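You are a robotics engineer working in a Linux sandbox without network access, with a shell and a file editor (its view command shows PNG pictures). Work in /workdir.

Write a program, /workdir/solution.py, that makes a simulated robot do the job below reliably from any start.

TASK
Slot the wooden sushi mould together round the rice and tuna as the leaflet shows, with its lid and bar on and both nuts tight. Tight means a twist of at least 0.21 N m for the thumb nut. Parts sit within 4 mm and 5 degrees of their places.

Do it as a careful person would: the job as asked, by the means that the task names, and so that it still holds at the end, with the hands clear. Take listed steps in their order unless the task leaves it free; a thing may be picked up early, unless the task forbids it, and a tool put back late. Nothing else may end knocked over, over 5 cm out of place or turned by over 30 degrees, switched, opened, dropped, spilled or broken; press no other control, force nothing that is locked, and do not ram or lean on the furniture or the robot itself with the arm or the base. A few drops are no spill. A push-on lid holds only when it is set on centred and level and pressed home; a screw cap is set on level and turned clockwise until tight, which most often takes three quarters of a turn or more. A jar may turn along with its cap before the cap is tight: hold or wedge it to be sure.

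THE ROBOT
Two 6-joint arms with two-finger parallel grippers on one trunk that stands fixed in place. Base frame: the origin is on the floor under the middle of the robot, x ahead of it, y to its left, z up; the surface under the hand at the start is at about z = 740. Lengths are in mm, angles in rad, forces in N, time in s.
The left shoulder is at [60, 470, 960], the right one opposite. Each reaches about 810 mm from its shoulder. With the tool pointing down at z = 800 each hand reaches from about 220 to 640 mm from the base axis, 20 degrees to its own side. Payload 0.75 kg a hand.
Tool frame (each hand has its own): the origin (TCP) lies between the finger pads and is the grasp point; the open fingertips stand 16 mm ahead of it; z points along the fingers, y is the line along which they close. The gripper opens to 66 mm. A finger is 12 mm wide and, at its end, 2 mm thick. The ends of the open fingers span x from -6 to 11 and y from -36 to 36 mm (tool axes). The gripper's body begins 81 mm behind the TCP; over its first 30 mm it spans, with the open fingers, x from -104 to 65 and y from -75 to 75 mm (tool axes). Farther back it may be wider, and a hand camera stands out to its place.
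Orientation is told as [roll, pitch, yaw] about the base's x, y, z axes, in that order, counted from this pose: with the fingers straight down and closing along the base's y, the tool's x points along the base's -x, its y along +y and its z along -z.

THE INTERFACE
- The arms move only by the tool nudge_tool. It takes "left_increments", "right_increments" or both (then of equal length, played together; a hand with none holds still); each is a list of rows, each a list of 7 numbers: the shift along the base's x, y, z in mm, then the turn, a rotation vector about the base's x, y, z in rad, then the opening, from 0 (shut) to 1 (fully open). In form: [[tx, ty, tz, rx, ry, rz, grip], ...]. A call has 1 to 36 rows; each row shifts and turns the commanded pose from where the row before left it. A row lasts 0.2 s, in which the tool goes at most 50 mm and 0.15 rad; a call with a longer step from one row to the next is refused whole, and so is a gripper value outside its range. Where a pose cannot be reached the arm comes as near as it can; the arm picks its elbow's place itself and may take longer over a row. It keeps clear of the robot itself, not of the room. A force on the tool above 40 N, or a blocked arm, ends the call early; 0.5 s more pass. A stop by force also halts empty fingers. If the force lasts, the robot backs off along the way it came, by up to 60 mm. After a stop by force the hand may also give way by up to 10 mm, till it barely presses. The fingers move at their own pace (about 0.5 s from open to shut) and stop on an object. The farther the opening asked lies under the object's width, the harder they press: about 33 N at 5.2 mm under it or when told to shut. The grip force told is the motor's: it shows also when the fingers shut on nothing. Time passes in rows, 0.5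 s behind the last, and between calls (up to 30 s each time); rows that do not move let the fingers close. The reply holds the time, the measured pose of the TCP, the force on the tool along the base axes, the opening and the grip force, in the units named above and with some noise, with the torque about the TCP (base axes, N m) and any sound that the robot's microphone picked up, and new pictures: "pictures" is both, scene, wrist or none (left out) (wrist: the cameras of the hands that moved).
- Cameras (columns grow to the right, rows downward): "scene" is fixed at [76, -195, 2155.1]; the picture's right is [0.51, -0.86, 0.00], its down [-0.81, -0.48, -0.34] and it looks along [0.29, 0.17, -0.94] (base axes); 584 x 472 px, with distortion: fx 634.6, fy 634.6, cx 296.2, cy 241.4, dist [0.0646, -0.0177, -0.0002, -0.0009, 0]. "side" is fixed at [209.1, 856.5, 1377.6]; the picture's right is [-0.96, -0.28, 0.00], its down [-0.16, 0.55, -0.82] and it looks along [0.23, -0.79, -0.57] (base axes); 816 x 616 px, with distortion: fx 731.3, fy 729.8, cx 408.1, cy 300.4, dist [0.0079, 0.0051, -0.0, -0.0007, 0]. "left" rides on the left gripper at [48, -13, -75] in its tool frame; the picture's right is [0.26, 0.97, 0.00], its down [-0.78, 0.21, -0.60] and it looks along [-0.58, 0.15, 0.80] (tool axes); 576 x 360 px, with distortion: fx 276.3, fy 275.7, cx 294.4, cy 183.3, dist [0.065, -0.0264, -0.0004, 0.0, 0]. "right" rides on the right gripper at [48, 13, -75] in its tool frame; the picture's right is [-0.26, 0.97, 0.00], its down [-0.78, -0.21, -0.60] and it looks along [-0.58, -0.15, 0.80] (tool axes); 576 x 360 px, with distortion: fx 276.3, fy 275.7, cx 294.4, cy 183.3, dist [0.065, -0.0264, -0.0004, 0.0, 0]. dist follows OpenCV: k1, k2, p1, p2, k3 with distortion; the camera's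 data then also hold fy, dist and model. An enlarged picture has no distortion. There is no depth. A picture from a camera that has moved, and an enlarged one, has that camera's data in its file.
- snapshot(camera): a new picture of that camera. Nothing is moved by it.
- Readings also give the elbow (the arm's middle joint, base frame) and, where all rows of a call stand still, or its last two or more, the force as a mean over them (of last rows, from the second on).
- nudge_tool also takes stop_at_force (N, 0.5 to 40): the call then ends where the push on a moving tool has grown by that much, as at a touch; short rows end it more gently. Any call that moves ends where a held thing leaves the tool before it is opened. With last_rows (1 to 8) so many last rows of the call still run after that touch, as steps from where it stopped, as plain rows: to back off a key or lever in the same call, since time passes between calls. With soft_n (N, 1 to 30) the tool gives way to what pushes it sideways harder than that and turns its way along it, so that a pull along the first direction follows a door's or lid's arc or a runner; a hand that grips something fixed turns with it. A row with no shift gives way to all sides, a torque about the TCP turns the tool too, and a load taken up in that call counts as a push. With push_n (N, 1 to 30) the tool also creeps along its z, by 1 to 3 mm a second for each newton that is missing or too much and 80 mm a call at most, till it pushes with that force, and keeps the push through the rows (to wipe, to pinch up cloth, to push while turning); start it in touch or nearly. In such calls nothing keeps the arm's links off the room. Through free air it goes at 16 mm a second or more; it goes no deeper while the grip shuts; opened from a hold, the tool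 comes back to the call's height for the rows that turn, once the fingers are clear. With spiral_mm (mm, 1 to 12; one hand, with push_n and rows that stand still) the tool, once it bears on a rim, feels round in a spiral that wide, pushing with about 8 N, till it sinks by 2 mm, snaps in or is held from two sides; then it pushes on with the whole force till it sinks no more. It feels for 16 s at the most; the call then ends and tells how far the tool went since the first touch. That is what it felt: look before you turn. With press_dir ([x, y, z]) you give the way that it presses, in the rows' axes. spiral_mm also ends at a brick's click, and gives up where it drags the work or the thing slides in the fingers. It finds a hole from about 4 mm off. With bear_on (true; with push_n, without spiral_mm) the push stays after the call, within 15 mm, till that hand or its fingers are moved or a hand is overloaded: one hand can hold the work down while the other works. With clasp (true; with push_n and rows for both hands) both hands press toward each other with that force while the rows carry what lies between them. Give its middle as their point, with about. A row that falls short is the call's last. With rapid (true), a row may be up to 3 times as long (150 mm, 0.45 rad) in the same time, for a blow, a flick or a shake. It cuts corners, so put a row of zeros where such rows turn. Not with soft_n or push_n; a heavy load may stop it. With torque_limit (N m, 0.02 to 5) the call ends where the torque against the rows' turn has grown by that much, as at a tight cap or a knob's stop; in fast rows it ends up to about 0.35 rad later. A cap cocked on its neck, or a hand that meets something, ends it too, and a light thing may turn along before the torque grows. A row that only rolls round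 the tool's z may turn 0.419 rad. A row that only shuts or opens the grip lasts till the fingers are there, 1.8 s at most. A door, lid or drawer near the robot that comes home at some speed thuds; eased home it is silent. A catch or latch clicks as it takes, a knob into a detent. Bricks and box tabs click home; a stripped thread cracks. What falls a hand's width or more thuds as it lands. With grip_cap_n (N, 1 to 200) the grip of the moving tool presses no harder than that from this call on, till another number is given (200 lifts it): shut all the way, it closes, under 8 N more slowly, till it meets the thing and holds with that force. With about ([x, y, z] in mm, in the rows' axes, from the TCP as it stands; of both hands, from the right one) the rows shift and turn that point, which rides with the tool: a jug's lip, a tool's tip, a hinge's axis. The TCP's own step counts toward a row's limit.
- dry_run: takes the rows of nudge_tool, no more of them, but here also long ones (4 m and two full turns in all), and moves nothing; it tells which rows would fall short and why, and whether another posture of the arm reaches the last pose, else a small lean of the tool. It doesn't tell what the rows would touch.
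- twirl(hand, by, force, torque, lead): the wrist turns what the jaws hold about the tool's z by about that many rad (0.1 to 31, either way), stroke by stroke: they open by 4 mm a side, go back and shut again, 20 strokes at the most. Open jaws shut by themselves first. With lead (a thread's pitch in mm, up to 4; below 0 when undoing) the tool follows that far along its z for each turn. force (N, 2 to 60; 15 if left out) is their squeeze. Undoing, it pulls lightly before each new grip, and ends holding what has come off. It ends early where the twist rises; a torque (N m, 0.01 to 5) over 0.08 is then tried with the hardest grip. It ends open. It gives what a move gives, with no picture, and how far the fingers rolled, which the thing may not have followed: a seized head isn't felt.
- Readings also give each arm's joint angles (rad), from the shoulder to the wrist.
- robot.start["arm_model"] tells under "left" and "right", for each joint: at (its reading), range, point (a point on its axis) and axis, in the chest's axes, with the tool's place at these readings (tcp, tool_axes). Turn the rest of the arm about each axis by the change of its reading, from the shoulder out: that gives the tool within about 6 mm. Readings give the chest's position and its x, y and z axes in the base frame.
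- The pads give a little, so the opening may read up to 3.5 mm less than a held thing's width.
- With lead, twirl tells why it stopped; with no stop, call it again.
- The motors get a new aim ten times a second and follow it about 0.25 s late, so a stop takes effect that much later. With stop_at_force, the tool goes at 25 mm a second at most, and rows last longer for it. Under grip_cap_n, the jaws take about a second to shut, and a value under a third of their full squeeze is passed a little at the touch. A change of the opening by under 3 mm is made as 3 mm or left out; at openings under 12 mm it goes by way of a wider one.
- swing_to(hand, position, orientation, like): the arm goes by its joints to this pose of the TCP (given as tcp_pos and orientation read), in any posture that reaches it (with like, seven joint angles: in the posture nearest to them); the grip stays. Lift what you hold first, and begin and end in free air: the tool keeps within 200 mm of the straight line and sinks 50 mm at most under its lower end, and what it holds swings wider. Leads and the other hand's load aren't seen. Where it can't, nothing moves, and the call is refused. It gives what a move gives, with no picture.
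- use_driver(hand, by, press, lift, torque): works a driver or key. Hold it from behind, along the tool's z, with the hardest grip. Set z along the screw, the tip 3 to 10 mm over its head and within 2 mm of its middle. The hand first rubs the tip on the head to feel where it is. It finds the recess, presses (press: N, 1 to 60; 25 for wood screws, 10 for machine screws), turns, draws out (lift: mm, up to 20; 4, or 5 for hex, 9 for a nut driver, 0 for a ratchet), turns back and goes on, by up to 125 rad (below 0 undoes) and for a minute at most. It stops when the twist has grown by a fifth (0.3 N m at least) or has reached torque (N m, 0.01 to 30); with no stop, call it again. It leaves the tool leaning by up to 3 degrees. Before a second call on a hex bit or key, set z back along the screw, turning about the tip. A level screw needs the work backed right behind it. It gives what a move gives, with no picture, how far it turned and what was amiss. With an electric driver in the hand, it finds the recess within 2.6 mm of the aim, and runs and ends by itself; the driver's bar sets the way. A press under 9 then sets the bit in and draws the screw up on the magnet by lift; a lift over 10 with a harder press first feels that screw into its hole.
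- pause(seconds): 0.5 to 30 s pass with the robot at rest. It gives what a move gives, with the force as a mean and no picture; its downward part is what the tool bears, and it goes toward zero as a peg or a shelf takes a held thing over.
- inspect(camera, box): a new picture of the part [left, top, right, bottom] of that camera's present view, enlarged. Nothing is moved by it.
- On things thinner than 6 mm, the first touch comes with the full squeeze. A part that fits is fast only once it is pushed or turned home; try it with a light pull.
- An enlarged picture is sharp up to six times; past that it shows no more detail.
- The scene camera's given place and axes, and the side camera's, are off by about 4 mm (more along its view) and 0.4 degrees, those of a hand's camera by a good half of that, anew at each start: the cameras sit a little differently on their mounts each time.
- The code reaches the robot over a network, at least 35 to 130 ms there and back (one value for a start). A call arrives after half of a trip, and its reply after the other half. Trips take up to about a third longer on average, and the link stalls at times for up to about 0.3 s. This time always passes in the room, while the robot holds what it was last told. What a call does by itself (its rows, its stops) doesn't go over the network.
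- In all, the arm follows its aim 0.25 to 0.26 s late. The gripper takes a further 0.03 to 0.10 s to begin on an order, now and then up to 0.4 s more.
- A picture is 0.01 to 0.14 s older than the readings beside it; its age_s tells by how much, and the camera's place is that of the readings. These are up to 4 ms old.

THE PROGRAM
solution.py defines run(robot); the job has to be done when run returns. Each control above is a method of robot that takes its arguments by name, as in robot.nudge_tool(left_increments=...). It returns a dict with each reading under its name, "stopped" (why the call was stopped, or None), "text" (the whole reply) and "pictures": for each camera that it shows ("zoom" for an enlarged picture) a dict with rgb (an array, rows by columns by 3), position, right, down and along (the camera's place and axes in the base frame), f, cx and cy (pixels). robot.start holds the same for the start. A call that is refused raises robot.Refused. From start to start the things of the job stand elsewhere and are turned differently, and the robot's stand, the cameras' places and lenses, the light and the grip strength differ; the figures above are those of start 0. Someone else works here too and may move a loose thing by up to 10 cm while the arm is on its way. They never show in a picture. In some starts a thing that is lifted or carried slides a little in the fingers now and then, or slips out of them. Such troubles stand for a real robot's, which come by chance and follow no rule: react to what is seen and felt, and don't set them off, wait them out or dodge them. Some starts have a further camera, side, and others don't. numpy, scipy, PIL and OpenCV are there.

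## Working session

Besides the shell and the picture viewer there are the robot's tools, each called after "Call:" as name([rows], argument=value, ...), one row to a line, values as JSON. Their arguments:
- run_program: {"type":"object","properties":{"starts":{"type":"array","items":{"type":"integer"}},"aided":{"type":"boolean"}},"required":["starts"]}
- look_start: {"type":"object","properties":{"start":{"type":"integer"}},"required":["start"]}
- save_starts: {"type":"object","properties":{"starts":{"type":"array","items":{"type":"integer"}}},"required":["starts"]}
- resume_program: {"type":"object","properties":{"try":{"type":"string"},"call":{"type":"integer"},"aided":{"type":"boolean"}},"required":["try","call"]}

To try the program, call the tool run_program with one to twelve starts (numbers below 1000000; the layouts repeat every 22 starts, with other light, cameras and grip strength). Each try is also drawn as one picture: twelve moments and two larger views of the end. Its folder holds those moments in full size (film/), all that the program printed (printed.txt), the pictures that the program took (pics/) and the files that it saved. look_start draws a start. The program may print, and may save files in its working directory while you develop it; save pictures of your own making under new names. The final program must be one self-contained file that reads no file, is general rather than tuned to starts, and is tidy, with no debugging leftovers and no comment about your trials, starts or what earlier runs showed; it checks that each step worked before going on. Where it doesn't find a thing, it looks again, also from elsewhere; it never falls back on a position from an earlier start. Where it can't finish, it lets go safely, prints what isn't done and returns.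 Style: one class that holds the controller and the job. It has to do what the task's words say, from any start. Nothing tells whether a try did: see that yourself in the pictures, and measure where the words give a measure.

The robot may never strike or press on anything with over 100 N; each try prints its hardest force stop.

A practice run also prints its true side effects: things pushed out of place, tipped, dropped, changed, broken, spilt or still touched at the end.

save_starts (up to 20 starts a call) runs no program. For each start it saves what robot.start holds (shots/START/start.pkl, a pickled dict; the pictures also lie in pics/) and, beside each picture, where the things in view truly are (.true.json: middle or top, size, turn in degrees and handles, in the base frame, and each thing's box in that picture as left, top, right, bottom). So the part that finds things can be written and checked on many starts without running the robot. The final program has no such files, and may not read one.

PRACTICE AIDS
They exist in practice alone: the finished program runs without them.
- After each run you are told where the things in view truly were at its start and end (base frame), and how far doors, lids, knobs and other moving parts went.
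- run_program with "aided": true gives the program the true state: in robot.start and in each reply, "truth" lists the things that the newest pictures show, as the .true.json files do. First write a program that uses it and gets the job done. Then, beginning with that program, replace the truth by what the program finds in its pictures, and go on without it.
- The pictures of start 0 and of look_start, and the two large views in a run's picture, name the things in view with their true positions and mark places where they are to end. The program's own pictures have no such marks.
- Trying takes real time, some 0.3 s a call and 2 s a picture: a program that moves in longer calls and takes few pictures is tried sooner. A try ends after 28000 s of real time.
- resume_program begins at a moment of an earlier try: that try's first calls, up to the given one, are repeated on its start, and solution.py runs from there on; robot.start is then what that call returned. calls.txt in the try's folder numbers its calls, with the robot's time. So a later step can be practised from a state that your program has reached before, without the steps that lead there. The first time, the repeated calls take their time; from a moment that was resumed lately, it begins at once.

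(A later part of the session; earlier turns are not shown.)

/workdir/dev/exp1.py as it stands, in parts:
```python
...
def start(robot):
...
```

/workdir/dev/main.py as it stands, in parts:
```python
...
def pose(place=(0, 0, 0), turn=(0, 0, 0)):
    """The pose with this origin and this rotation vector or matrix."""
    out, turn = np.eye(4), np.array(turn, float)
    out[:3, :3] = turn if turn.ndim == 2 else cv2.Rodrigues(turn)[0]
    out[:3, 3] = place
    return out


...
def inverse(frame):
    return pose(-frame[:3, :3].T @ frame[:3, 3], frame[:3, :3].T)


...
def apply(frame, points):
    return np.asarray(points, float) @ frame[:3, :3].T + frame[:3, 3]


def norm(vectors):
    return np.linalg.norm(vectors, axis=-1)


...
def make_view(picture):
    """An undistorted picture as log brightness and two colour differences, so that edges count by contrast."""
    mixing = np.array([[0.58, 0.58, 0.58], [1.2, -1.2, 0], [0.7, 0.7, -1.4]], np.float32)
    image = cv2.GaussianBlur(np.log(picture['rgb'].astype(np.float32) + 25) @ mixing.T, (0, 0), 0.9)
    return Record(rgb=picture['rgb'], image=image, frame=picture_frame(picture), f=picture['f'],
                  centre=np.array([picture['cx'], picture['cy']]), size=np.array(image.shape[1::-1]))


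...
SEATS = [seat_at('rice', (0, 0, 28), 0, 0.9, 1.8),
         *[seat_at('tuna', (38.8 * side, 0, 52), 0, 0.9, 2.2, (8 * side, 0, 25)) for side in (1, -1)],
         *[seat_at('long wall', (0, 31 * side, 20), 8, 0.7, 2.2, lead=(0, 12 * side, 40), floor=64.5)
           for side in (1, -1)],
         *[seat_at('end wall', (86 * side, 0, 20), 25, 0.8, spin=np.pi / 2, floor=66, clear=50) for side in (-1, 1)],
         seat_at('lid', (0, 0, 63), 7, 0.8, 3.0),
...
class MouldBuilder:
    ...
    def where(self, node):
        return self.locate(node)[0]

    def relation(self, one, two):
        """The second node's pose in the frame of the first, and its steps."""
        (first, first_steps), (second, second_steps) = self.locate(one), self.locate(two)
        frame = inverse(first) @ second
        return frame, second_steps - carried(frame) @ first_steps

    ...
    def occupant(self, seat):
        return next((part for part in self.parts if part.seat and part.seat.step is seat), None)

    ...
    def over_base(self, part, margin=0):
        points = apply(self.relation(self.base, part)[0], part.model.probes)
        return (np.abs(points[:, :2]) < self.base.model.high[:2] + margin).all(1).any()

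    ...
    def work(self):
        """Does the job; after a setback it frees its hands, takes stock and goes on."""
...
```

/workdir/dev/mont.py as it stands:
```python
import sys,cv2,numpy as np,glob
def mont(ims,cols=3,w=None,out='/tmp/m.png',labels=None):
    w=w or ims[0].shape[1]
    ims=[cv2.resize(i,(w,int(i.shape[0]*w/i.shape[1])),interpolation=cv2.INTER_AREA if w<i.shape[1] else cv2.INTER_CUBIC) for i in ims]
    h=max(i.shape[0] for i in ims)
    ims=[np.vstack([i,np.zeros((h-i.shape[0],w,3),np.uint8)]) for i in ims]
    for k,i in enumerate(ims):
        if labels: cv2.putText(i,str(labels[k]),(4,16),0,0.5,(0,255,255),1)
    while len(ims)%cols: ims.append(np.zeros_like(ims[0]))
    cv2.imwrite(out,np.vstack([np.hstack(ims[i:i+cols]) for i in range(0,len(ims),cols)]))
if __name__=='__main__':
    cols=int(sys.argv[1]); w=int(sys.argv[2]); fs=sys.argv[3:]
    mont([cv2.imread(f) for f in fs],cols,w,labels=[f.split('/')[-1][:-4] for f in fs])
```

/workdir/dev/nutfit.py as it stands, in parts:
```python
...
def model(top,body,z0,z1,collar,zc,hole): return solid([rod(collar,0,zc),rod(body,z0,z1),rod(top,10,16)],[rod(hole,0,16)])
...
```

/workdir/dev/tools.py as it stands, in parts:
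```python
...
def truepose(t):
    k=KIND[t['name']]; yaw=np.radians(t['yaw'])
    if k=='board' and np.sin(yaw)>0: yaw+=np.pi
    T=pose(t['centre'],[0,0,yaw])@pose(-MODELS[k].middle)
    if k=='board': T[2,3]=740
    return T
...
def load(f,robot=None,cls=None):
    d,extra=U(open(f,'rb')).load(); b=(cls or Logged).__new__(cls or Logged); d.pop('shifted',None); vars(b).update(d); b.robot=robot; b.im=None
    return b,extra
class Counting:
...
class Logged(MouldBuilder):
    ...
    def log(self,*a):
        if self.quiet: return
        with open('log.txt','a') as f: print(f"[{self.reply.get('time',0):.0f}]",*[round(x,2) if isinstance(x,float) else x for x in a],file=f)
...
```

Call:
run_program(starts=[245,246,247,248,249,250,251,252,253,254,255,256])

```text
start 245: the program ran to its end; ended at 1831 s after 917 calls; force stops 0; side effects: none; picture: runs/055_start245/film.png
truly, at the start (base frame, mm): mould base middle [349.0, 108.0, 814.0], turned -139.0 degrees; rice bar middle [344.0, 448.0, 759.0], turned 60.0 degrees; tuna slice middle [423.0, 313.0, 754.0], turned 99.0 degrees; tuna slice middle [492.0, 346.0, 754.0], turned -90.0 degrees; long wall middle [392.0, -160.0, 774.0], turned -90.0 degrees; long wall middle [447.0, -160.0, 774.0], turned -90.0 degrees; end wall middle [507.0, -115.0, 774.0], turned -90.0 degrees; end wall middle [562.0, -115.0, 774.0], turned -90.0 degrees; mould lid middle [590.0, 466.0, 765.0], turned -108.0 degrees; clamp bar middle [567.0, 120.0, 756.0], turned -90.0 degrees; thumb nut middle [535.0, -216.0, 757.0], turned 58.0 degrees; thumb nut middle [640.0, -315.0, 748.0], turned 12.0 degrees; black cutting board middle [507.0, 120.0, 748.0], turned -90.0 degrees
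truly, at the end (base frame, mm): mould base middle [283.0, -4.0, 806.0], turned -88.0 degrees; rice bar middle [284.0, -3.0, 780.0], turned 92.0 degrees; tuna slice middle [283.0, 34.0, 797.0], turned -88.0 degrees; tuna slice middle [285.0, -42.0, 797.0], turned 92.0 degrees; long wall middle [252.0, -5.0, 785.0], turned 92.0 degrees; long wall middle [314.0, -3.0, 785.0], turned 92.0 degrees; end wall middle [286.0, -90.0, 785.0], turned -178.0 degrees; end wall middle [281.0, 82.0, 785.0], turned -178.0 degrees; mould lid middle [282.0, -3.0, 819.0], turned 92.0 degrees; clamp bar middle [283.0, -4.0, 843.0], turned -88.0 degrees; thumb nut middle [287.0, -130.0, 858.0], turned 148.0 degrees; thumb nut middle [279.0, 122.0, 858.0], turned 104.0 degrees
The mould is together and both nuts are tight.

start 246: the program ran to its end; ended at 1886 s after 962 calls; force stops 0; side effects: none; picture: runs/055_start246/film.png
truly, at the start (base frame, mm): mould base middle [350.0, 119.0, 815.0], turned -137.0 degrees; rice bar middle [368.0, 423.0, 761.0], turned 48.0 degrees; tuna slice middle [494.0, 447.0, 754.0], turned -92.0 degrees; tuna slice middle [543.0, 345.0, 754.0], turned -131.0 degrees; long wall middle [371.0, -163.0, 774.0], turned -92.0 degrees; long wall middle [426.0, -165.0, 774.0], turned -92.0 degrees; end wall middle [487.0, -122.0, 774.0], turned -92.0 degrees; end wall middle [542.0, -124.0, 774.0], turned -92.0 degrees; mould lid middle [626.0, 440.0, 765.0], turned -14.0 degrees; clamp bar middle [620.0, -73.0, 756.0], turned -84.0 degrees; thumb nut middle [613.0, -289.0, 757.0], turned -6.0 degrees; thumb nut middle [501.0, -216.0, 757.0], turned -129.0 degrees; black cutting board middle [496.0, 113.0, 748.0], turned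 -92.0 degrees; sushi mould leaflet middle [780.0, 110.0, 873.0], turned -90.0 degrees
truly, at the end (base frame, mm): mould base middle [257.0, -13.0, 806.0], turned -89.0 degrees; rice bar middle [256.0, -13.0, 780.0], turned 91.0 degrees; tuna slice middle [258.0, -52.0, 797.0], turned 92.0 degrees; tuna slice middle [256.0, 27.0, 797.0], turned -89.0 degrees; long wall middle [226.0, -13.0, 785.0], turned 91.0 degrees; long wall middle [288.0, -12.0, 785.0], turned 91.0 degrees; end wall middle [259.0, -99.0, 785.0], turned -179.0 degrees; end wall middle [256.0, 73.0, 785.0], turned -179.0 degrees; mould lid middle [256.0, -12.0, 819.0], turned -89.0 degrees; clamp bar middle [257.0, -13.0, 843.0], turned 91.0 degrees; thumb nut middle [255.0, 113.0, 858.0], turned 75.0 degrees; thumb nut middle [259.0, -139.0, 858.0], turned -53.0 degrees
Setback: the nut has slipped from the fingers.
The mould is together and both nuts are tight.

start 247: the program ran to its end; ended at 2012 s after 1056 calls; force stops 0; side effects: none; picture: runs/055_start247/film.png
truly, at the start (base frame, mm): mould base middle [398.0, 27.0, 815.0], turned -93.0 degrees; rice bar middle [348.0, 354.0, 761.0], turned 137.0 degrees; tuna slice middle [488.0, 412.0, 754.0], turned -24.0 degrees; tuna slice middle [486.0, 235.0, 754.0], turned 29.0 degrees; long wall middle [372.0, -257.0, 774.0], turned -91.0 degrees; long wall middle [427.0, -258.0, 774.0], turned -91.0 degrees; end wall middle [488.0, -214.0, 774.0], turned -91.0 degrees; end wall middle [543.0, -215.0, 774.0], turned -91.0 degrees; mould lid middle [642.0, 298.0, 765.0], turned -21.0 degrees; clamp bar middle [552.0, 20.0, 756.0], turned -91.0 degrees; thumb nut middle [588.0, -249.0, 757.0], turned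 87.0 degrees; thumb nut middle [511.0, -318.0, 757.0], turned 163.0 degrees; black cutting board middle [492.0, 21.0, 748.0], turned -91.0 degrees
truly, at the end (base frame, mm): mould base middle [257.0, -22.0, 806.0], turned -90.0 degrees; rice bar middle [256.0, -23.0, 780.0], turned -90.0 degrees; tuna slice middle [256.0, -58.0, 797.0], turned 90.0 degrees; tuna slice middle [256.0, 18.0, 797.0], turned 90.0 degrees; long wall middle [226.0, -22.0, 785.0], turned 89.0 degrees; long wall middle [288.0, -22.0, 785.0], turned 89.0 degrees; end wall middle [256.0, -108.0, 785.0], turned 179.0 degrees; end wall middle [258.0, 64.0, 785.0], turned 180.0 degrees; mould lid middle [256.0, -23.0, 819.0], turned -90.0 degrees; clamp bar middle [257.0, -22.0, 843.0], turned -91.0 degrees; thumb nut middle [258.0, 104.0, 858.0], turned 167.0 degrees; thumb nut middle [256.0, -148.0, 858.0], turned -27.0 degrees
Setback: the rice has slipped from the fingers.
Setback: the rice has slipped from the fingers.
Setback: the nut has slipped from the fingers.
The mould is together and both nuts are tight.

start 248: the program ran to its end; ended at 1880 s after 1013 calls; force stops 0; side effects: none; picture: runs/055_start248/film.png
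truly, at the start (base frame, mm): mould base middle [396.0, 139.0, 815.0], turned -154.0 degrees; rice bar middle [336.0, 437.0, 760.0], turned -6.0 degrees; tuna slice middle [659.0, 385.0, 752.0], turned -94.0 degrees; tuna slice middle [390.0, 308.0, 754.0], turned 16.0 degrees; long wall middle [398.0, -173.0, 774.0], turned -89.0 degrees; long wall middle [453.0, -172.0, 774.0], turned -89.0 degrees; end wall middle [512.0, -125.0, 774.0], turned -89.0 degrees; end wall middle [567.0, -124.0, 774.0], turned -89.0 degrees; mould lid middle [511.0, 473.0, 765.0], turned -121.0 degrees; clamp bar middle [631.0, 100.0, 756.0], turned 90.0 degrees; thumb nut middle [583.0, -249.0, 757.0], turned -109.0 degrees; thumb nut middle [658.0, -142.0, 757.0], turned 1.0 degrees; black cutting board middle [507.0, 109.0, 748.0], turned -89.0 degrees
truly, at the end (base frame, mm): mould base middle [277.0, -22.0, 806.0], turned -90.0 degrees; rice bar middle [278.0, -22.0, 780.0], turned 90.0 degrees; tuna slice middle [278.0, -61.0, 797.0], turned -90.0 degrees; tuna slice middle [278.0, 16.0, 797.0], turned 90.0 degrees; long wall middle [246.0, -22.0, 785.0], turned 90.0 degrees; long wall middle [308.0, -22.0, 785.0], turned -90.0 degrees; end wall middle [277.0, -108.0, 785.0], turned -180.0 degrees; end wall middle [277.0, 64.0, 785.0], turned -180.0 degrees; mould lid middle [277.0, -22.0, 819.0], turned 90.0 degrees; clamp bar middle [277.0, -22.0, 843.0], turned 90.0 degrees; thumb nut middle [278.0, -148.0, 858.0], turned -23.0 degrees; thumb nut middle [277.0, 104.0, 858.0], turned 88.0 degrees
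Setback: the bar has slipped from the fingers.
The mould is together and both nuts are tight.

start 249: the program ran to its end; ended at 1671 s after 852 calls; force stops 0; side effects: none; picture: runs/055_start249/film.png
truly, at the start (base frame, mm): mould base middle [452.0, 20.0, 815.0], turned -90.0 degrees; rice bar middle [362.0, 347.0, 761.0], turned -50.0 degrees; tuna slice middle [499.0, 392.0, 754.0], turned 162.0 degrees; tuna slice middle [460.0, 220.0, 754.0], turned 1.0 degrees; long wall middle [392.0, -260.0, 774.0], turned -90.0 degrees; long wall middle [447.0, -260.0, 774.0], turned -90.0 degrees; end wall middle [507.0, -215.0, 774.0], turned -90.0 degrees; end wall middle [562.0, -215.0, 774.0], turned -90.0 degrees; mould lid middle [608.0, 273.0, 765.0], turned -112.0 degrees; clamp bar middle [567.0, 20.0, 756.0], turned -90.0 degrees; thumb nut middle [578.0, -313.0, 757.0], turned -77.0 degrees; thumb nut middle [585.0, -423.0, 748.0], turned 110.0 degrees; black cutting board middle [507.0, 20.0, 748.0], turned -90.0 degrees
truly, at the end (base frame, mm): mould base middle [275.0, -28.0, 806.0], turned -91.0 degrees; rice bar middle [275.0, -27.0, 780.0], turned -91.0 degrees; tuna slice middle [275.0, -66.0, 797.0], turned 89.0 degrees; tuna slice middle [276.0, 10.0, 797.0], turned 89.0 degrees; long wall middle [245.0, -27.0, 785.0], turned 89.0 degrees; long wall middle [306.0, -28.0, 785.0], turned 89.0 degrees; end wall middle [274.0, -114.0, 785.0], turned 179.0 degrees; end wall middle [276.0, 58.0, 785.0], turned 179.0 degrees; mould lid middle [276.0, -28.0, 819.0], turned 89.0 degrees; clamp bar middle [275.0, -28.0, 843.0], turned -90.0 degrees; thumb nut middle [274.0, -154.0, 858.0], turned 6.0 degrees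; thumb nut middle [277.0, 98.0, 858.0], turned -168.0 degrees
The mould is together and both nuts are tight.

start 250: the program ran to its end; ended at 1742 s after 914 calls; force stops 0; side effects: none; picture: runs/055_start250/film.png
truly, at the start (base frame, mm): mould base middle [419.0, 37.0, 815.0], turned 105.0 degrees; rice bar middle [431.0, 462.0, 752.0], turned 169.0 degrees; tuna slice middle [570.0, 251.0, 754.0], turned 8.0 degrees; tuna slice middle [473.0, 293.0, 754.0], turned 86.0 degrees; long wall middle [392.0, -260.0, 774.0], turned -90.0 degrees; long wall middle [447.0, -260.0, 774.0], turned -90.0 degrees; end wall middle [507.0, -215.0, 774.0], turned -90.0 degrees; end wall middle [562.0, -215.0, 774.0], turned -90.0 degrees; mould lid middle [579.0, 374.0, 765.0], turned 89.0 degrees; clamp bar middle [567.0, 20.0, 756.0], turned -90.0 degrees; thumb nut middle [627.0, -291.0, 757.0], turned -18.0 degrees; thumb nut middle [519.0, -418.0, 748.0], turned -67.0 degrees; black cutting board middle [507.0, 20.0, 748.0], turned -90.0 degrees
truly, at the end (base frame, mm): mould base middle [277.0, -24.0, 806.0], turned 92.0 degrees; rice bar middle [277.0, -22.0, 780.0], turned 92.0 degrees; tuna slice middle [278.0, -62.0, 797.0], turned -88.0 degrees; tuna slice middle [276.0, 15.0, 797.0], turned -88.0 degrees; long wall middle [246.0, -25.0, 785.0], turned 92.0 degrees; long wall middle [308.0, -23.0, 785.0], turned 92.0 degrees; end wall middle [280.0, -110.0, 785.0], turned -178.0 degrees; end wall middle [274.0, 62.0, 785.0], turned -178.0 degrees; mould lid middle [276.0, -23.0, 819.0], turned 92.0 degrees; clamp bar middle [277.0, -24.0, 843.0], turned -88.0 degrees; thumb nut middle [273.0, 102.0, 858.0], turned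 70.0 degrees; thumb nut middle [281.0, -150.0, 858.0], turned 21.0 degrees
The mould is together and both nuts are tight.

start 251: the program ran to its end; ended at 2007 s after 1020 calls; force stops 0; side effects: none; picture: runs/055_start251/film.png
truly, at the start (base frame, mm): mould base middle [452.0, 70.0, 815.0], turned -90.0 degrees; rice bar middle [366.0, 379.0, 761.0], turned 59.0 degrees; tuna slice middle [490.0, 353.0, 754.0], turned 1.0 degrees; tuna slice middle [345.0, 240.0, 752.0], turned -86.0 degrees; long wall middle [392.0, -210.0, 774.0], turned -90.0 degrees; long wall middle [447.0, -210.0, 774.0], turned -90.0 degrees; end wall middle [507.0, -165.0, 774.0], turned -90.0 degrees; end wall middle [562.0, -165.0, 774.0], turned -90.0 degrees; mould lid middle [556.0, 430.0, 765.0], turned 179.0 degrees; clamp bar middle [616.0, 100.0, 756.0], turned 106.0 degrees; thumb nut middle [501.0, -373.0, 748.0], turned -113.0 degrees; thumb nut middle [668.0, -202.0, 753.0], turned 56.0 degrees; black cutting board middle [507.0, 70.0, 748.0], turned -90.0 degrees
truly, at the end (base frame, mm): mould base middle [279.0, -22.0, 806.0], turned -89.0 degrees; rice bar middle [279.0, -23.0, 780.0], turned -89.0 degrees; tuna slice middle [279.0, 16.0, 797.0], turned 91.0 degrees; tuna slice middle [280.0, -61.0, 797.0], turned 91.0 degrees; long wall middle [248.0, -22.0, 785.0], turned 91.0 degrees; long wall middle [310.0, -21.0, 785.0], turned -89.0 degrees; end wall middle [280.0, -108.0, 785.0], turned -180.0 degrees; end wall middle [278.0, 64.0, 785.0], turned -179.0 degrees; mould lid middle [278.0, -22.0, 819.0], turned -90.0 degrees; clamp bar middle [279.0, -22.0, 843.0], turned 91.0 degrees; thumb nut middle [280.0, -148.0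, 858.0], turned -26.0 degrees; thumb nut middle [277.0, 104.0, 858.0], turned 110.0 degrees
Setback: the tuna is not where it was.
Setback: the fingers have missed the tuna.
Setback: the lid is not where it was.
The mould is together and both nuts are tight.

start 252: the program ran to its end; ended at 1929 s after 979 calls; force stops 0; side effects: none; picture: runs/055_start252/film.png
truly, at the start (base frame, mm): mould base middle [359.0, 142.0, 815.0], turned -4.0 degrees; rice bar middle [478.0, 531.0, 759.0], turned -44.0 degrees; tuna slice middle [665.0, 392.0, 754.0], turned -55.0 degrees; tuna slice middle [346.0, 296.0, 753.0], turned -38.0 degrees; long wall middle [384.0, -164.0, 774.0], turned -91.0 degrees; long wall middle [439.0, -165.0, 774.0], turned -91.0 degrees; end wall middle [500.0, -122.0, 774.0], turned -91.0 degrees; end wall middle [555.0, -123.0, 774.0], turned -91.0 degrees; mould lid middle [585.0, 392.0, 765.0], turned -91.0 degrees; clamp bar middle [565.0, 112.0, 756.0], turned -91.0 degrees; thumb nut middle [605.0, -146.0, 757.0], turned 27.0 degrees; thumb nut middle [625.0, -199.0, 757.0], turned -157.0 degrees; black cutting board middle [505.0, 113.0, 748.0], turned -91.0 degrees; sushi mould leaflet middle [780.0, 120.0, 873.0], turned -90.0 degrees
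truly, at the end (base frame, mm): mould base middle [275.0, -26.0, 806.0], turned 90.0 degrees; rice bar middle [275.0, -24.0, 780.0], turned -90.0 degrees; tuna slice middle [275.0, -67.0, 797.0], turned -90.0 degrees; tuna slice middle [275.0, 9.0, 797.0], turned 90.0 degrees; long wall middle [244.0, -26.0, 785.0], turned 90.0 degrees; long wall middle [306.0, -26.0, 785.0], turned 90.0 degrees; end wall middle [274.0, -112.0, 785.0], turned 179.0 degrees; end wall middle [275.0, 60.0, 785.0], turned 180.0 degrees; mould lid middle [274.0, -25.0, 819.0], turned -90.0 degrees; clamp bar middle [274.0, -26.0, 843.0], turned -90.0 degrees; thumb nut middle [274.0, -152.0, 858.0], turned 114.0 degrees; thumb nut middle [275.0, 100.0, 858.0], turned -73.0 degrees
Setback: the nut is not where it was.
The mould is together and both nuts are tight.

start 253: the program ran to its end; ended at 1808 s after 934 calls; force stops 0; side effects: none; picture: runs/055_start253/film.png
truly, at the start (base frame, mm): mould base middle [361.0, 35.0, 815.0], turned 5.0 degrees; rice bar middle [367.0, 385.0, 761.0], turned 46.0 degrees; tuna slice middle [500.0, 435.0, 754.0], turned -173.0 degrees; tuna slice middle [503.0, 331.0, 754.0], turned 75.0 degrees; long wall middle [392.0, -210.0, 774.0], turned -90.0 degrees; long wall middle [447.0, -210.0, 774.0], turned -90.0 degrees; end wall middle [507.0, -165.0, 774.0], turned -90.0 degrees; end wall middle [562.0, -165.0, 774.0], turned -90.0 degrees; mould lid middle [640.0, 321.0, 765.0], turned -90.0 degrees; clamp bar middle [567.0, 70.0, 756.0], turned -90.0 degrees; thumb nut middle [582.0, -323.0, 757.0], turned -104.0 degrees; thumb nut middle [520.0, -358.0, 748.0], turned -39.0 degrees; black cutting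 board middle [507.0, 70.0, 748.0], turned -90.0 degrees
truly, at the end (base frame, mm): mould base middle [277.0, -27.0, 806.0], turned 92.0 degrees; rice bar middle [276.0, -27.0, 780.0], turned -88.0 degrees; tuna slice middle [278.0, -66.0, 797.0], turned -88.0 degrees; tuna slice middle [275.0, 11.0, 797.0], turned 92.0 degrees; long wall middle [245.0, -28.0, 785.0], turned 92.0 degrees; long wall middle [307.0, -26.0, 785.0], turned 92.0 degrees; end wall middle [280.0, -113.0, 785.0], turned -178.0 degrees; end wall middle [274.0, 59.0, 785.0], turned -178.0 degrees; mould lid middle [276.0, -28.0, 819.0], turned -88.0 degrees; clamp bar middle [277.0, -27.0, 843.0], turned -88.0 degrees; thumb nut middle [272.0, 99.0, 858.0], turned -11.0 degrees; thumb nut middle [282.0, -153.0, 858.0], turned 50.0 degrees
Setback: the nut is not where it was.
The mould is together and both nuts are tight.

start 254: the program ran to its end; ended at 1705 s after 902 calls; force stops 0; side effects: none; picture: runs/055_start254/film.png
truly, at the start (base frame, mm): mould base middle [369.0, 53.0, 815.0], turned -5.0 degrees; rice bar middle [352.0, 425.0, 760.0], turned 32.0 degrees; tuna slice middle [406.0, 276.0, 754.0], turned 94.0 degrees; tuna slice middle [556.0, 486.0, 752.0], turned 126.0 degrees; long wall middle [392.0, -210.0, 774.0], turned -90.0 degrees; long wall middle [447.0, -210.0, 774.0], turned -90.0 degrees; end wall middle [507.0, -165.0, 774.0], turned -90.0 degrees; end wall middle [562.0, -165.0, 774.0], turned -90.0 degrees; mould lid middle [571.0, 334.0, 765.0], turned 103.0 degrees; clamp bar middle [567.0, 70.0, 756.0], turned -90.0 degrees; thumb nut middle [543.0, -358.0, 748.0], turned 133.0 degrees; thumb nut middle [650.0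, -166.0, 757.0], turned -88.0 degrees; black cutting board middle [507.0, 70.0, 748.0], turned -90.0 degrees
truly, at the end (base frame, mm): mould base middle [271.0, -30.0, 806.0], turned 94.0 degrees; rice bar middle [271.0, -31.0, 780.0], turned 94.0 degrees; tuna slice middle [268.0, 6.0, 797.0], turned 94.0 degrees; tuna slice middle [273.0, -70.0, 797.0], turned 94.0 degrees; long wall middle [240.0, -32.0, 785.0], turned 94.0 degrees; long wall middle [302.0, -29.0, 785.0], turned 93.0 degrees; end wall middle [276.0, -116.0, 785.0], turned -176.0 degrees; end wall middle [266.0, 55.0, 785.0], turned -176.0 degrees; mould lid middle [269.0, -30.0, 819.0], turned 94.0 degrees; clamp bar middle [271.0, -31.0, 843.0], turned -87.0 degrees; thumb nut middle [279.0, -156.0, 858.0], turned -138.0 degrees; thumb nut middle [263.0, 95.0, 858.0], turned 2.0 degrees
The mould is together and both nuts are tight.

start 255: the program ran to its end; ended at 1970 s after 1032 calls; force stops 0; side effects: none; picture: runs/055_start255/film.png
truly, at the start (base frame, mm): mould base middle [435.0, 14.0, 815.0], turned -90.0 degrees; rice bar middle [350.0, 334.0, 760.0], turned 14.0 degrees; tuna slice middle [527.0, 217.0, 754.0], turned 15.0 degrees; tuna slice middle [405.0, 232.0, 754.0], turned 156.0 degrees; long wall middle [392.0, -260.0, 774.0], turned -90.0 degrees; long wall middle [447.0, -260.0, 774.0], turned -90.0 degrees; end wall middle [507.0, -215.0, 774.0], turned -90.0 degrees; end wall middle [562.0, -215.0, 774.0], turned -90.0 degrees; mould lid middle [634.0, 315.0, 765.0], turned 176.0 degrees; clamp bar middle [567.0, 20.0, 756.0], turned -90.0 degrees; thumb nut middle [646.0, -319.0, 757.0], turned 10.0 degrees; thumb nut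 middle [622.0, -369.0, 757.0], turned 176.0 degrees; black cutting board middle [507.0, 20.0, 748.0], turned -90.0 degrees
truly, at the end (base frame, mm): mould base middle [277.0, -21.0, 806.0], turned -90.0 degrees; rice bar middle [276.0, -20.0, 780.0], turned 90.0 degrees; tuna slice middle [276.0, 17.0, 797.0], turned 90.0 degrees; tuna slice middle [276.0, -60.0, 797.0], turned -90.0 degrees; long wall middle [245.0, -21.0, 785.0], turned 90.0 degrees; long wall middle [307.0, -21.0, 785.0], turned -90.0 degrees; end wall middle [276.0, 65.0, 785.0], turned -180.0 degrees; end wall middle [277.0, -107.0, 785.0], turned -180.0 degrees; mould lid middle [276.0, -23.0, 819.0], turned 90.0 degrees; clamp bar middle [276.0, -21.0, 843.0], turned -90.0 degrees; thumb nut middle [277.0, 105.0, 858.0], turned 101.0 degrees; thumb nut middle [276.0, -147.0, 858.0], turned -97.0 degrees
Setback: the tuna is not where it was.
Setback: the end wall has slipped from the fingers.
Setback: the nut has slipped from the fingers.
The mould is together and both nuts are tight.

start 256: the program ran to its end; ended at 1673 s after 859 calls; force stops 0; side effects: none; picture: runs/055_start256/film.png
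truly, at the start (base frame, mm): mould base middle [397.0, 149.0, 814.0], turned 97.0 degrees; rice bar middle [373.0, 428.0, 752.0], turned 84.0 degrees; tuna slice middle [541.0, 459.0, 754.0], turned -89.0 degrees; tuna slice middle [556.0, 339.0, 754.0], turned 86.0 degrees; long wall middle [449.0, -157.0, 774.0], turned -89.0 degrees; long wall middle [504.0, -156.0, 774.0], turned -89.0 degrees; end wall middle [563.0, -110.0, 774.0], turned -89.0 degrees; end wall middle [618.0, -109.0, 774.0], turned -89.0 degrees; mould lid middle [624.0, 436.0, 765.0], turned -86.0 degrees; clamp bar middle [696.0, 267.0, 756.0], turned -87.0 degrees; thumb nut middle [618.0, -267.0, 757.0], turned 142.0 degrees; thumb nut middle [552.0, -313.0, 748.0], turned -18.0 degrees; black cutting board middle [560.0, 125.0, 748.0], turned -89.0 degrees
truly, at the end (base frame, mm): mould base middle [333.0, -17.0, 806.0], turned 91.0 degrees; rice bar middle [334.0, -17.0, 780.0], turned -89.0 degrees; tuna slice middle [335.0, -55.0, 797.0], turned -89.0 degrees; tuna slice middle [334.0, 22.0, 797.0], turned 91.0 degrees; long wall middle [303.0, -17.0, 785.0], turned -89.0 degrees; long wall middle [364.0, -16.0, 785.0], turned -89.0 degrees; end wall middle [335.0, -103.0, 785.0], turned -179.0 degrees; end wall middle [332.0, 69.0, 785.0], turned -179.0 degrees; mould lid middle [333.0, -17.0, 819.0], turned -89.0 degrees; clamp bar middle [333.0, -17.0, 843.0], turned -89.0 degrees; thumb nut middle [331.0, 109.0, 858.0], turned -132.0 degrees; thumb nut middle [335.0, -143.0, 858.0], turned 70.0 degrees
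The mould is together and both nuts are tight.
```

```bash
cd /workdir
cat > dev/exp6.py <<'EOF'
from tools import *
class Stop(BaseException): pass
class Food(Logged):
    last=6
    def true_food(self):
        self.robot.snapshot(camera='scene'); T=self.robot.truth
        B=[t for t in T if t['name']=='mould base']
        if not B: return
        F=truepose(B[0]); E=self.where(self.base)
        if F[:3,0]@E[:3,0]<0: F=F@pose(turn=Z*np.pi)
        tr=sorted(tuple(apply(inverse(F),t['centre'])[:2].round(1).tolist()) +(t['name'][:4],) for t in T if t['name'] in('rice bar','tuna slice') and norm(apply(inverse(F),t['centre'])[:2])<70)
        es=sorted(tuple(apply(self.relation(self.base,p)[0],p.model.middle)[:2].round(1).tolist())+(p.name,) for p in self.parts if p.name in('rice','tuna') and self.over_base(p))
        self.log('FOOD true',tr,'est',es)
    def mark(self,name):
        super().mark(name)
        if name.startswith('seat'):
            self.true_food()
            if name==f'seat{self.last}' and self.occupant(SEATS[self.last]) and self.occupant(SEATS[self.last]).done: raise Stop
def runner(last):
    def run(robot):
        b=Food(Counting(robot)); b.last=last
        if 'side' in robot.start['pictures']: b.side=make_view(robot.start['pictures']['side']); b.side.image=b.side.rgb=None
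        try: b.work()
        except Stop: pass
        except Exception:
            b.log('CRASH',traceback.format_exc()); raise
    return run
EOF
cat > solution.py <<'EOF'
import sys; sys.path.insert(0,'/workdir/dev')
from exp6 import runner
run=runner(7)
EOF
python - <<'EOF'
import json,glob
for f in sorted(glob.glob('/workdir/shots/*/pics/*scene*.true.json'))[:1]+glob.glob('/workdir/start0/pics/*.json')[:4]:
    d=json.load(open(f)); print(f, str(d)[:900])
EOF
```

```text
/workdir/shots/0/pics/000_scene.true.json {'time_s': 0.0, 'things': [{'name': 'mould base', 'centre': [374.0, 71.0, 815.0], 'size': [290.0, 130.0, 132.0], 'yaw': 156.0, 'tilt': 0, 'foot_top_z': [749.0, 881.0], 'box': [189, 232, 316, 350]}, {'name': 'rice bar', 'centre': [353.0, 347.0, 760.0], 'size': [155.0, 46.0, 24.0], 'yaw': 48.0, 'tilt': 7, 'foot_top_z': [740.0, 780.0], 'box': [139, 230, 171, 273]}, {'name': 'tuna slice', 'centre': [500.0, 376.0, 754.0], 'size': [76.0, 46.0, 11.0], 'yaw': -93.0, 'tilt': 0, 'foot_top_z': [749.0, 760.0], 'box': [158, 169, 184, 195]}, {'name': 'tuna slice', 'centre': [494.0, 268.0, 754.0], 'size': [76.0, 46.0, 11.0], 'yaw': -93.0, 'tilt': 0, 'foot_top_z': [749.0, 760.0], 'box': [195, 194, 232, 223]}, {'name': 'long wall', 'centre': [369.0, -232.0, 774.0], 'size': [220.0, 12.0, 50.0], 'yaw': -93.0, 'tilt': 0, 'foot_top_z': [749.0, 799.0], 'box': [338, 326, 424, 389]}, {'name': 'long wall', 'cent
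/workdir/start0/pics/000_left.json {'position': [258.3, 165.1, 1145.1], 'right': [-0.253, 0.9674, 0.0137], 'down': [0.7815, 0.1959, 0.5924], 'along': [0.5704, 0.1605, -0.8056], 'f': 276.3, 'cx': 294.4, 'cy': 183.3, 'fy': 275.7, 'dist': [0.065, -0.0264, -0.0004, 0.0, 0], 'model': 'radial', 'age_s': 0.044}
/workdir/start0/pics/000_scene.json {'position': [76.0, -195.0, 2155.1], 'right': [0.5052, -0.863, 0.0], 'down': [-0.8125, -0.4756, -0.3372], 'along': [0.291, 0.1703, -0.9414], 'f': 634.6, 'cx': 296.2, 'cy': 241.4, 'fy': 634.6, 'dist': [0.0646, -0.0177, -0.0002, -0.0009, 0], 'model': 'radial', 'age_s': 0.066}
/workdir/start0/pics/000_side.json {'position': [209.1, 856.5, 1377.6], 'right': [-0.9602, -0.2793, 0.0], 'down': [-0.1603, 0.5511, -0.8189], 'along': [0.2287, -0.7863, -0.574], 'f': 731.3, 'cx': 408.1, 'cy': 300.4, 'fy': 729.8, 'dist': [0.0079, 0.0051, -0.0, -0.0007, 0], 'model': 'radial', 'age_s': 0.092}
/workdir/start0/pics/000_right.json {'position': [227.2, -74.7, 1150.6], 'right': [0.2516, 0.9678, -0.0144], 'down': [0.7805, -0.1941, 0.5942], 'along': [0.5722, -0.1607, -0.8042], 'f': 276.3, 'cx': 294.4, 'cy': 183.3, 'fy': 275.7, 'dist': [0.065, -0.0264, -0.0004, 0.0, 0], 'model': 'radial', 'age_s': 0.044}
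```

View /workdir/runs/055_start252/film.png

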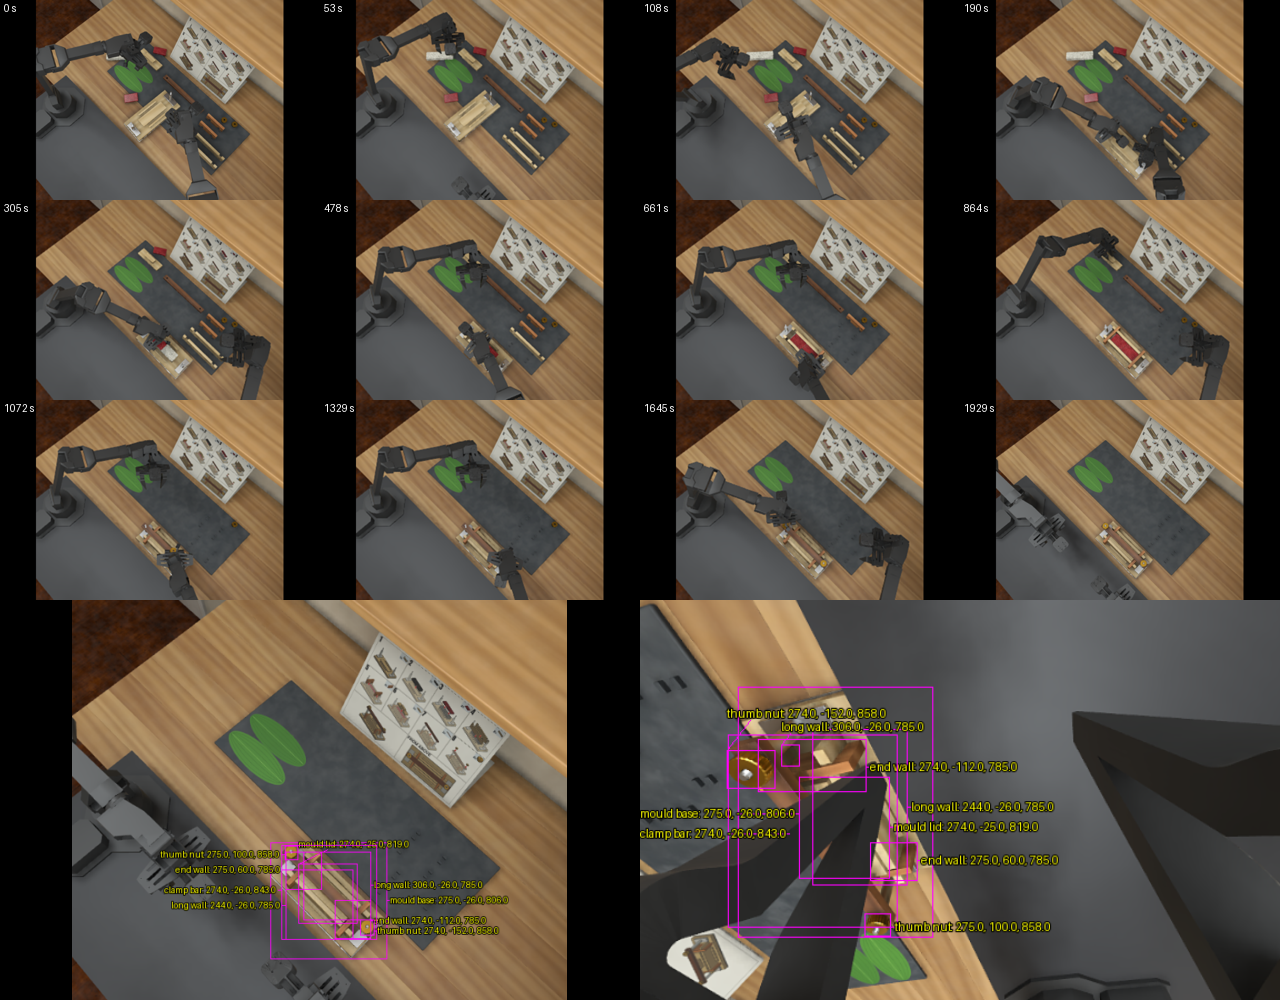

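Call:
run_program(starts=[252,247,254], aided=true)

```text
start 252: the program ran to its end; ended at 909 s after 542 calls; force stops 0; side effects: none; picture: runs/056_start252/film.png
truly, at the start (base frame, mm): mould base middle [359.0, 142.0, 815.0], turned -4.0 degrees; rice bar middle [478.0, 531.0, 759.0], turned -44.0 degrees; tuna slice middle [665.0, 392.0, 754.0], turned -55.0 degrees; tuna slice middle [346.0, 296.0, 753.0], turned -38.0 degrees; long wall middle [384.0, -164.0, 774.0], turned -91.0 degrees; long wall middle [439.0, -165.0, 774.0], turned -91.0 degrees; end wall middle [500.0, -122.0, 774.0], turned -91.0 degrees; end wall middle [555.0, -123.0, 774.0], turned -91.0 degrees; mould lid middle [585.0, 392.0, 765.0], turned -91.0 degrees; clamp bar middle [565.0, 112.0, 756.0], turned -91.0 degrees; thumb nut middle [605.0, -146.0, 757.0], turned 27.0 degrees; thumb nut middle [625.0, -199.0, 757.0], turned -157.0 degrees; black cutting board middle [505.0, 113.0, 748.0], turned -91.0 degrees; sushi mould leaflet middle [780.0, 120.0, 873.0], turned -90.0 degrees
truly, at the end (base frame, mm): mould base middle [274.0, -26.0, 806.0], turned 90.0 degrees; rice bar middle [274.0, -27.0, 780.0], turned -91.0 degrees; tuna slice middle [274.0, -64.0, 797.0], turned -91.0 degrees; tuna slice middle [275.0, 12.0, 797.0], turned 89.0 degrees; long wall middle [244.0, -26.0, 785.0], turned 89.0 degrees; long wall middle [305.0, -27.0, 785.0], turned 89.0 degrees; end wall middle [273.0, -112.0, 785.0], turned 179.0 degrees; end wall middle [275.0, 60.0, 785.0], turned 179.0 degrees; mould lid middle [274.0, -26.0, 819.0], turned -91.0 degrees; clamp bar middle [565.0, 112.0, 756.0], turned -91.0 degrees; thumb nut middle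 [605.0, -146.0, 757.0], turned 27.0 degrees; thumb nut middle [625.0, -199.0, 757.0], turned -157.0 degrees; black cutting board middle [505.0, 113.0, 748.0], turned -91.0 degrees

start 247: the program ran to its end; ended at 805 s after 495 calls; force stops 0; side effects: none; picture: runs/056_start247/film.png
truly, at the start (base frame, mm): mould base middle [398.0, 27.0, 815.0], turned -93.0 degrees; rice bar middle [348.0, 354.0, 761.0], turned 137.0 degrees; tuna slice middle [488.0, 412.0, 754.0], turned -24.0 degrees; tuna slice middle [486.0, 235.0, 754.0], turned 29.0 degrees; long wall middle [372.0, -257.0, 774.0], turned -91.0 degrees; long wall middle [427.0, -258.0, 774.0], turned -91.0 degrees; end wall middle [488.0, -214.0, 774.0], turned -91.0 degrees; end wall middle [543.0, -215.0, 774.0], turned -91.0 degrees; mould lid middle [642.0, 298.0, 765.0], turned -21.0 degrees; clamp bar middle [552.0, 20.0, 756.0], turned -91.0 degrees; thumb nut middle [588.0, -249.0, 757.0], turned 87.0 degrees; thumb nut middle [511.0, -318.0, 757.0], turned 163.0 degrees; black cutting board middle [492.0, 21.0, 748.0], turned -91.0 degrees
truly, at the end (base frame, mm): mould base middle [263.0, -24.0, 806.0], turned -91.0 degrees; rice bar middle [263.0, -24.0, 780.0], turned -91.0 degrees; tuna slice middle [261.0, -65.0, 797.0], turned -91.0 degrees; tuna slice middle [263.0, 14.0, 797.0], turned 89.0 degrees; long wall middle [232.0, -24.0, 785.0], turned 89.0 degrees; long wall middle [294.0, -25.0, 785.0], turned 89.0 degrees; end wall middle [261.0, -110.0, 785.0], turned 179.0 degrees; end wall middle [264.0, 61.0, 785.0], turned 179.0 degrees; mould lid middle [262.0, -25.0, 819.0], turned -91.0 degrees; clamp bar middle [552.0, 20.0, 756.0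], turned -91.0 degrees; thumb nut middle [588.0, -249.0, 757.0], turned 87.0 degrees; thumb nut middle [511.0, -318.0, 757.0], turned 163.0 degrees; black cutting board middle [492.0, 21.0, 748.0], turned -91.0 degrees

start 254: the program ran to its end; ended at 868 s after 529 calls; force stops 0; side effects: none; picture: runs/056_start254/film.png
truly, at the start (base frame, mm): mould base middle [369.0, 53.0, 815.0], turned -5.0 degrees; rice bar middle [352.0, 425.0, 760.0], turned 32.0 degrees; tuna slice middle [406.0, 276.0, 754.0], turned 94.0 degrees; tuna slice middle [556.0, 486.0, 752.0], turned 126.0 degrees; long wall middle [392.0, -210.0, 774.0], turned -90.0 degrees; long wall middle [447.0, -210.0, 774.0], turned -90.0 degrees; end wall middle [507.0, -165.0, 774.0], turned -90.0 degrees; end wall middle [562.0, -165.0, 774.0], turned -90.0 degrees; mould lid middle [571.0, 334.0, 765.0], turned 103.0 degrees; clamp bar middle [567.0, 70.0, 756.0], turned -90.0 degrees; thumb nut middle [543.0, -358.0, 748.0], turned 133.0 degrees; thumb nut middle [650.0, -166.0, 757.0], turned -88.0 degrees; black cutting board middle [507.0, 70.0, 748.0], turned -90.0 degrees
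truly, at the end (base frame, mm): mould base middle [274.0, -23.0, 806.0], turned 92.0 degrees; rice bar middle [274.0, -23.0, 780.0], turned 92.0 degrees; tuna slice middle [273.0, 11.0, 797.0], turned -88.0 degrees; tuna slice middle [276.0, -65.0, 797.0], turned 92.0 degrees; long wall middle [243.0, -24.0, 785.0], turned 92.0 degrees; long wall middle [304.0, -22.0, 785.0], turned 92.0 degrees; end wall middle [277.0, -109.0, 786.0], turned -178.0 degrees; end wall middle [271.0, 63.0, 785.0], turned -178.0 degrees; mould lid middle [273.0, -23.0, 819.0], turned 92.0 degrees; clamp bar middle [567.0, 70.0, 756.0], turned -90.0 degrees; thumb nut middle [543.0, -358.0, 748.0], turned 133.0 degrees; thumb nut middle [650.0, -166.0, 757.0], turned -87.0 degrees; black cutting board middle [507.0, 70.0, 748.0], turned -90.0 degrees
```

```bash
cd /workdir; cp dev/clean_v055.py solution.py; for s in 254 247; do echo == $s; awk '/MARK ready/{f=1} f' runs/056_start$s/log.txt | grep -E "FOOD|PLAN|RELEASED (tuna|rice)|FINISH (tuna|rice)|down|align" | awk '/PLAN long/{g=1} !g || /FOOD|PLAN/' | sed -e "s/np.float64//g" | cut -c1-200; done
```

```text
== 254
[272] PLAN rice left cost 0.2 direct [-1.4  0.  25.5] pitch -0.15 roll 0 lie 0 gap 62
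[310]   align 0 [1.6 2.2 1.6] [1.6 2.4 1.4]
[320]   align 3 [0.7 0.6 0.9] [0.6 0.3 1.1]
[322]   down [0.4 1.4 0.5] [0.6 2.  1. ] bottom 0
[327]   RELEASED rice True [ 0.5  1.3  0.5  0.5 -0.1 -0.3]
[327] FINISH rice True [0.7 1.7 0.8]
[327] FOOD true [(0.1, 2.0, 'rice')] est [(0.5, 1.2, 'rice')]
[327] PLAN tuna left cost 0.0 direct [ 3.8  0.  18.2] pitch 0.0 roll 0 lie 0 gap 62
[367]   align 0 [0.9 1.  0.5] [1.1 1.1 0.7]
[371]   align 1 [0.5 0.8 0.7] [0.5 0.8 0.9]
[372]   down [-0.7 -1.2  0.5] [0.8 1.3 1.1] bottom 0
[377]   RELEASED tuna True [-0.5 -1.2  0.5 -0.5  0.9  0.8]
[377] FINISH tuna True [0.8 1.7 1.3]
[377] FOOD true [(0.1, 2.0, 'rice'), (37.0, -0.3, 'tuna')] est [(0.4, 1.2, 'rice'), (38.4, -1.1, 'tuna')]
[377] PLAN tuna left cost 0.4 direct [-1.   0.  19.4] pitch -0.3 roll 0 lie 0 gap 62
[418]   align 0 [0.5 0.3 1.9] [0.5 0.6 1.7]
[420]   down [-0.1  0.7  1.4] [0.2 0.8 1.6] bottom 0
[425]   RELEASED tuna True [-0.  -0.6  1.1 -0.1  0.1 -0.2]
[425] FINISH tuna True [0.1 0.7 1.2]
[425] FOOD true [(-39.0, 0.4, 'tuna'), (0.1, 2.0, 'rice'), (37.0, -0.3, 'tuna')] est [(-38.8, 0.6, 'tuna'), (0.5, 1.3, 'rice'), (38.4, -1.0, 'tuna')]
[425] PLAN long wall right cost 0.0 direct [ 3.8  0.  55.7] pitch 0.0 roll 0 lie 0 gap 28
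[506] FOOD true [(-39.0, 0.4, 'tuna'), (0.0, 1.0, 'rice'), (37.0, -0.3, 'tuna')] est [(-39.0, 0.2, 'tuna'), (0.7, 1.2, 'rice'), (37.9, -1.0, 'tuna')]
[506] PLAN long wall right cost 0.0 direct [ 3.8  0.  55.7] pitch 0.0 roll 0 lie 0 gap 28
[589] FOOD true [(-39.0, 0.4, 'tuna'), (0.0, 1.0, 'rice'), (37.0, -0.3, 'tuna')] est [(-39.2, 0.2, 'tuna'), (0.7, 1.2, 'rice'), (37.7, -0.6, 'tuna')]
[596] PLAN end wall right cost 0.4 direct [ 8.3  0.  49.6] pitch 0.3 roll 0 lie 0 gap 28
[693] FOOD true [(-40.0, -0.6, 'tuna'), (0.0, 0.0, 'rice'), (37.0, -0.3, 'tuna')] est [(-39.5, -0.4, 'tuna'), (0.7, 1.2, 'rice'), (37.9, -0.5, 'tuna')]
[698] PLAN end wall right cost 2.3 direct [ 5.7 -0.  51.6] pitch -0.6 roll 0 lie 0 gap 28
[805] FOOD true [(-42.0, -0.5, 'tuna'), (0.0, 0.0, 'rice'), (35.0, -0.2, 'tuna')] est [(-40.1, -0.5, 'tuna'), (0.7, 1.2, 'rice'), (35.8, -0.2, 'tuna')]
[817] PLAN lid left cost 0.1 direct [ 1.4  0.  35.5] pitch -0.15 roll 0 lie 0 gap 40
[867] FOOD true [(-42.0, -0.5, 'tuna'), (0.0, 0.0, 'rice'), (34.0, -0.2, 'tuna')] est [(-40.2, -0.4, 'tuna'), (0.7, 1.2, 'rice'), (35.7, -0.1, 'tuna')]
== 247
[173] PLAN rice left cost 0.1 direct [ 3.8  0.  24.7] pitch 0.0 roll 0 lie 0 gap 62
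[214]   align 0 [0.9 0.4 2.3] [1.2 0.6 1.9]
[218]   align 1 [0.1 0.5 0.4] [0.1 0.6 0.6]
[219]   down [-0.7 -0.5  0.9] [0.9 0.7 1.6] bottom 0
[224]   RELEASED rice True [-0.1 -0.5  1.1  0.2 -0.1 -0.1]
[224] FINISH rice True [0.2 0.7 1.3]
[224] FOOD true [(1.0, 0.0, 'rice')] est [(-0.1, -0.6, 'rice')]
[224] PLAN tuna left cost 0.0 direct [ 3.8  0.  18.2] pitch 0.0 roll 0 lie 0 gap 62
[256]   align 0 [1.7 1.3 1.4] [1.6 1.1 1.2]
[267]   align 3 [0.2 0.1 0.3] [0.2 0.3 3.4]
[271]   align 4 [0.5 0.2 1.1] [0.9 0.3 1. ]
[272]   down [-0.3 -0.9 -0.4] [0.4 1.  0.7] bottom 0
[277]   RELEASED tuna True [-0.7 -0.5  0.3 -0.1  0.8  0.1]
[277] FINISH tuna True [0.8 0.5 0.9]
[277] FOOD true [(1.0, 0.0, 'rice'), (38.0, -0.3, 'tuna')] est [(0.0, -0.7, 'rice'), (38.1, -0.5, 'tuna')]
[277] PLAN tuna left cost 0.4 direct [-1.   0.  19.4] pitch -0.3 roll 0 lie 0 gap 62
[316]   align 0 [1.2 0.3 2.5] [0.7 0.5 2.8]
[318]   down [-0.2 -0.4  1.2] [0.3 0.6 1.3] bottom 0
[323]   RELEASED tuna True [-0.2  0.5  0.8 -0.1  0.2  0.3]
[323] FINISH tuna True [0.3 0.8 1. ]
[323] FOOD true [(-39.0, 0.3, 'tuna'), (1.0, 0.0, 'rice'), (39.0, -0.3, 'tuna')] est [(-38.6, -0.5, 'tuna'), (0.0, -0.7, 'rice'), (38.2, -0.2, 'tuna')]
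[323] PLAN long wall right cost 0.0 direct [ 3.8  0.  55.7] pitch 0.0 roll 0 lie 0 gap 28
[426] FOOD true [(-39.0, -1.7, 'tuna'), (1.0, 0.0, 'rice'), (39.0, -2.3, 'tuna')] est [(-39.2, -1.6, 'tuna'), (0.6, -0.3, 'rice'), (38.2, -1.6, 'tuna')]
[426] PLAN long wall right cost 0.0 direct [ 3.8  0.  55.7] pitch 0.0 roll 0 lie 0 gap 28
[509] FOOD true [(-40.0, -0.7, 'tuna'), (-0.0, 0.0, 'rice'), (38.0, -0.3, 'tuna')] est [(-39.3, -1.5, 'tuna'), (0.6, -0.4, 'rice'), (38.5, -1.7, 'tuna')]
[516] PLAN end wall right cost 0.4 direct [ 8.3  0.  49.6] pitch 0.3 roll 0 lie 0 gap 28
[610] FOOD true [(-41.0, 1.3, 'tuna'), (-0.0, 0.0, 'rice'), (38.0, 0.7, 'tuna')] est [(-39.6, -1.3, 'tuna'), (0.6, -0.4, 'rice'), (38.8, -1.2, 'tuna')]
[615] PLAN end wall right cost 2.1 direct [10.3  0.  48.6] pitch 0.45 roll 0 lie 0 gap 28
[727] FOOD true [(-41.0, 1.3, 'tuna'), (-0.0, 0.0, 'rice'), (38.0, 0.7, 'tuna')] est [(-38.9, -0.9, 'tuna'), (0.5, -0.7, 'rice'), (38.6, -1.0, 'tuna')]
[734] PLAN lid left cost 0.8 direct [-3.4  0.  35.9] pitch -0.45 roll 0 lie 0 gap 40
[804] FOOD true [(-41.0, 1.3, 'tuna'), (-0.0, 0.0, 'rice'), (38.0, 0.7, 'tuna')] est [(-38.9, -1.0, 'tuna'), (0.5, -0.7, 'rice'), (38.6, -1.0, 'tuna')]
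```

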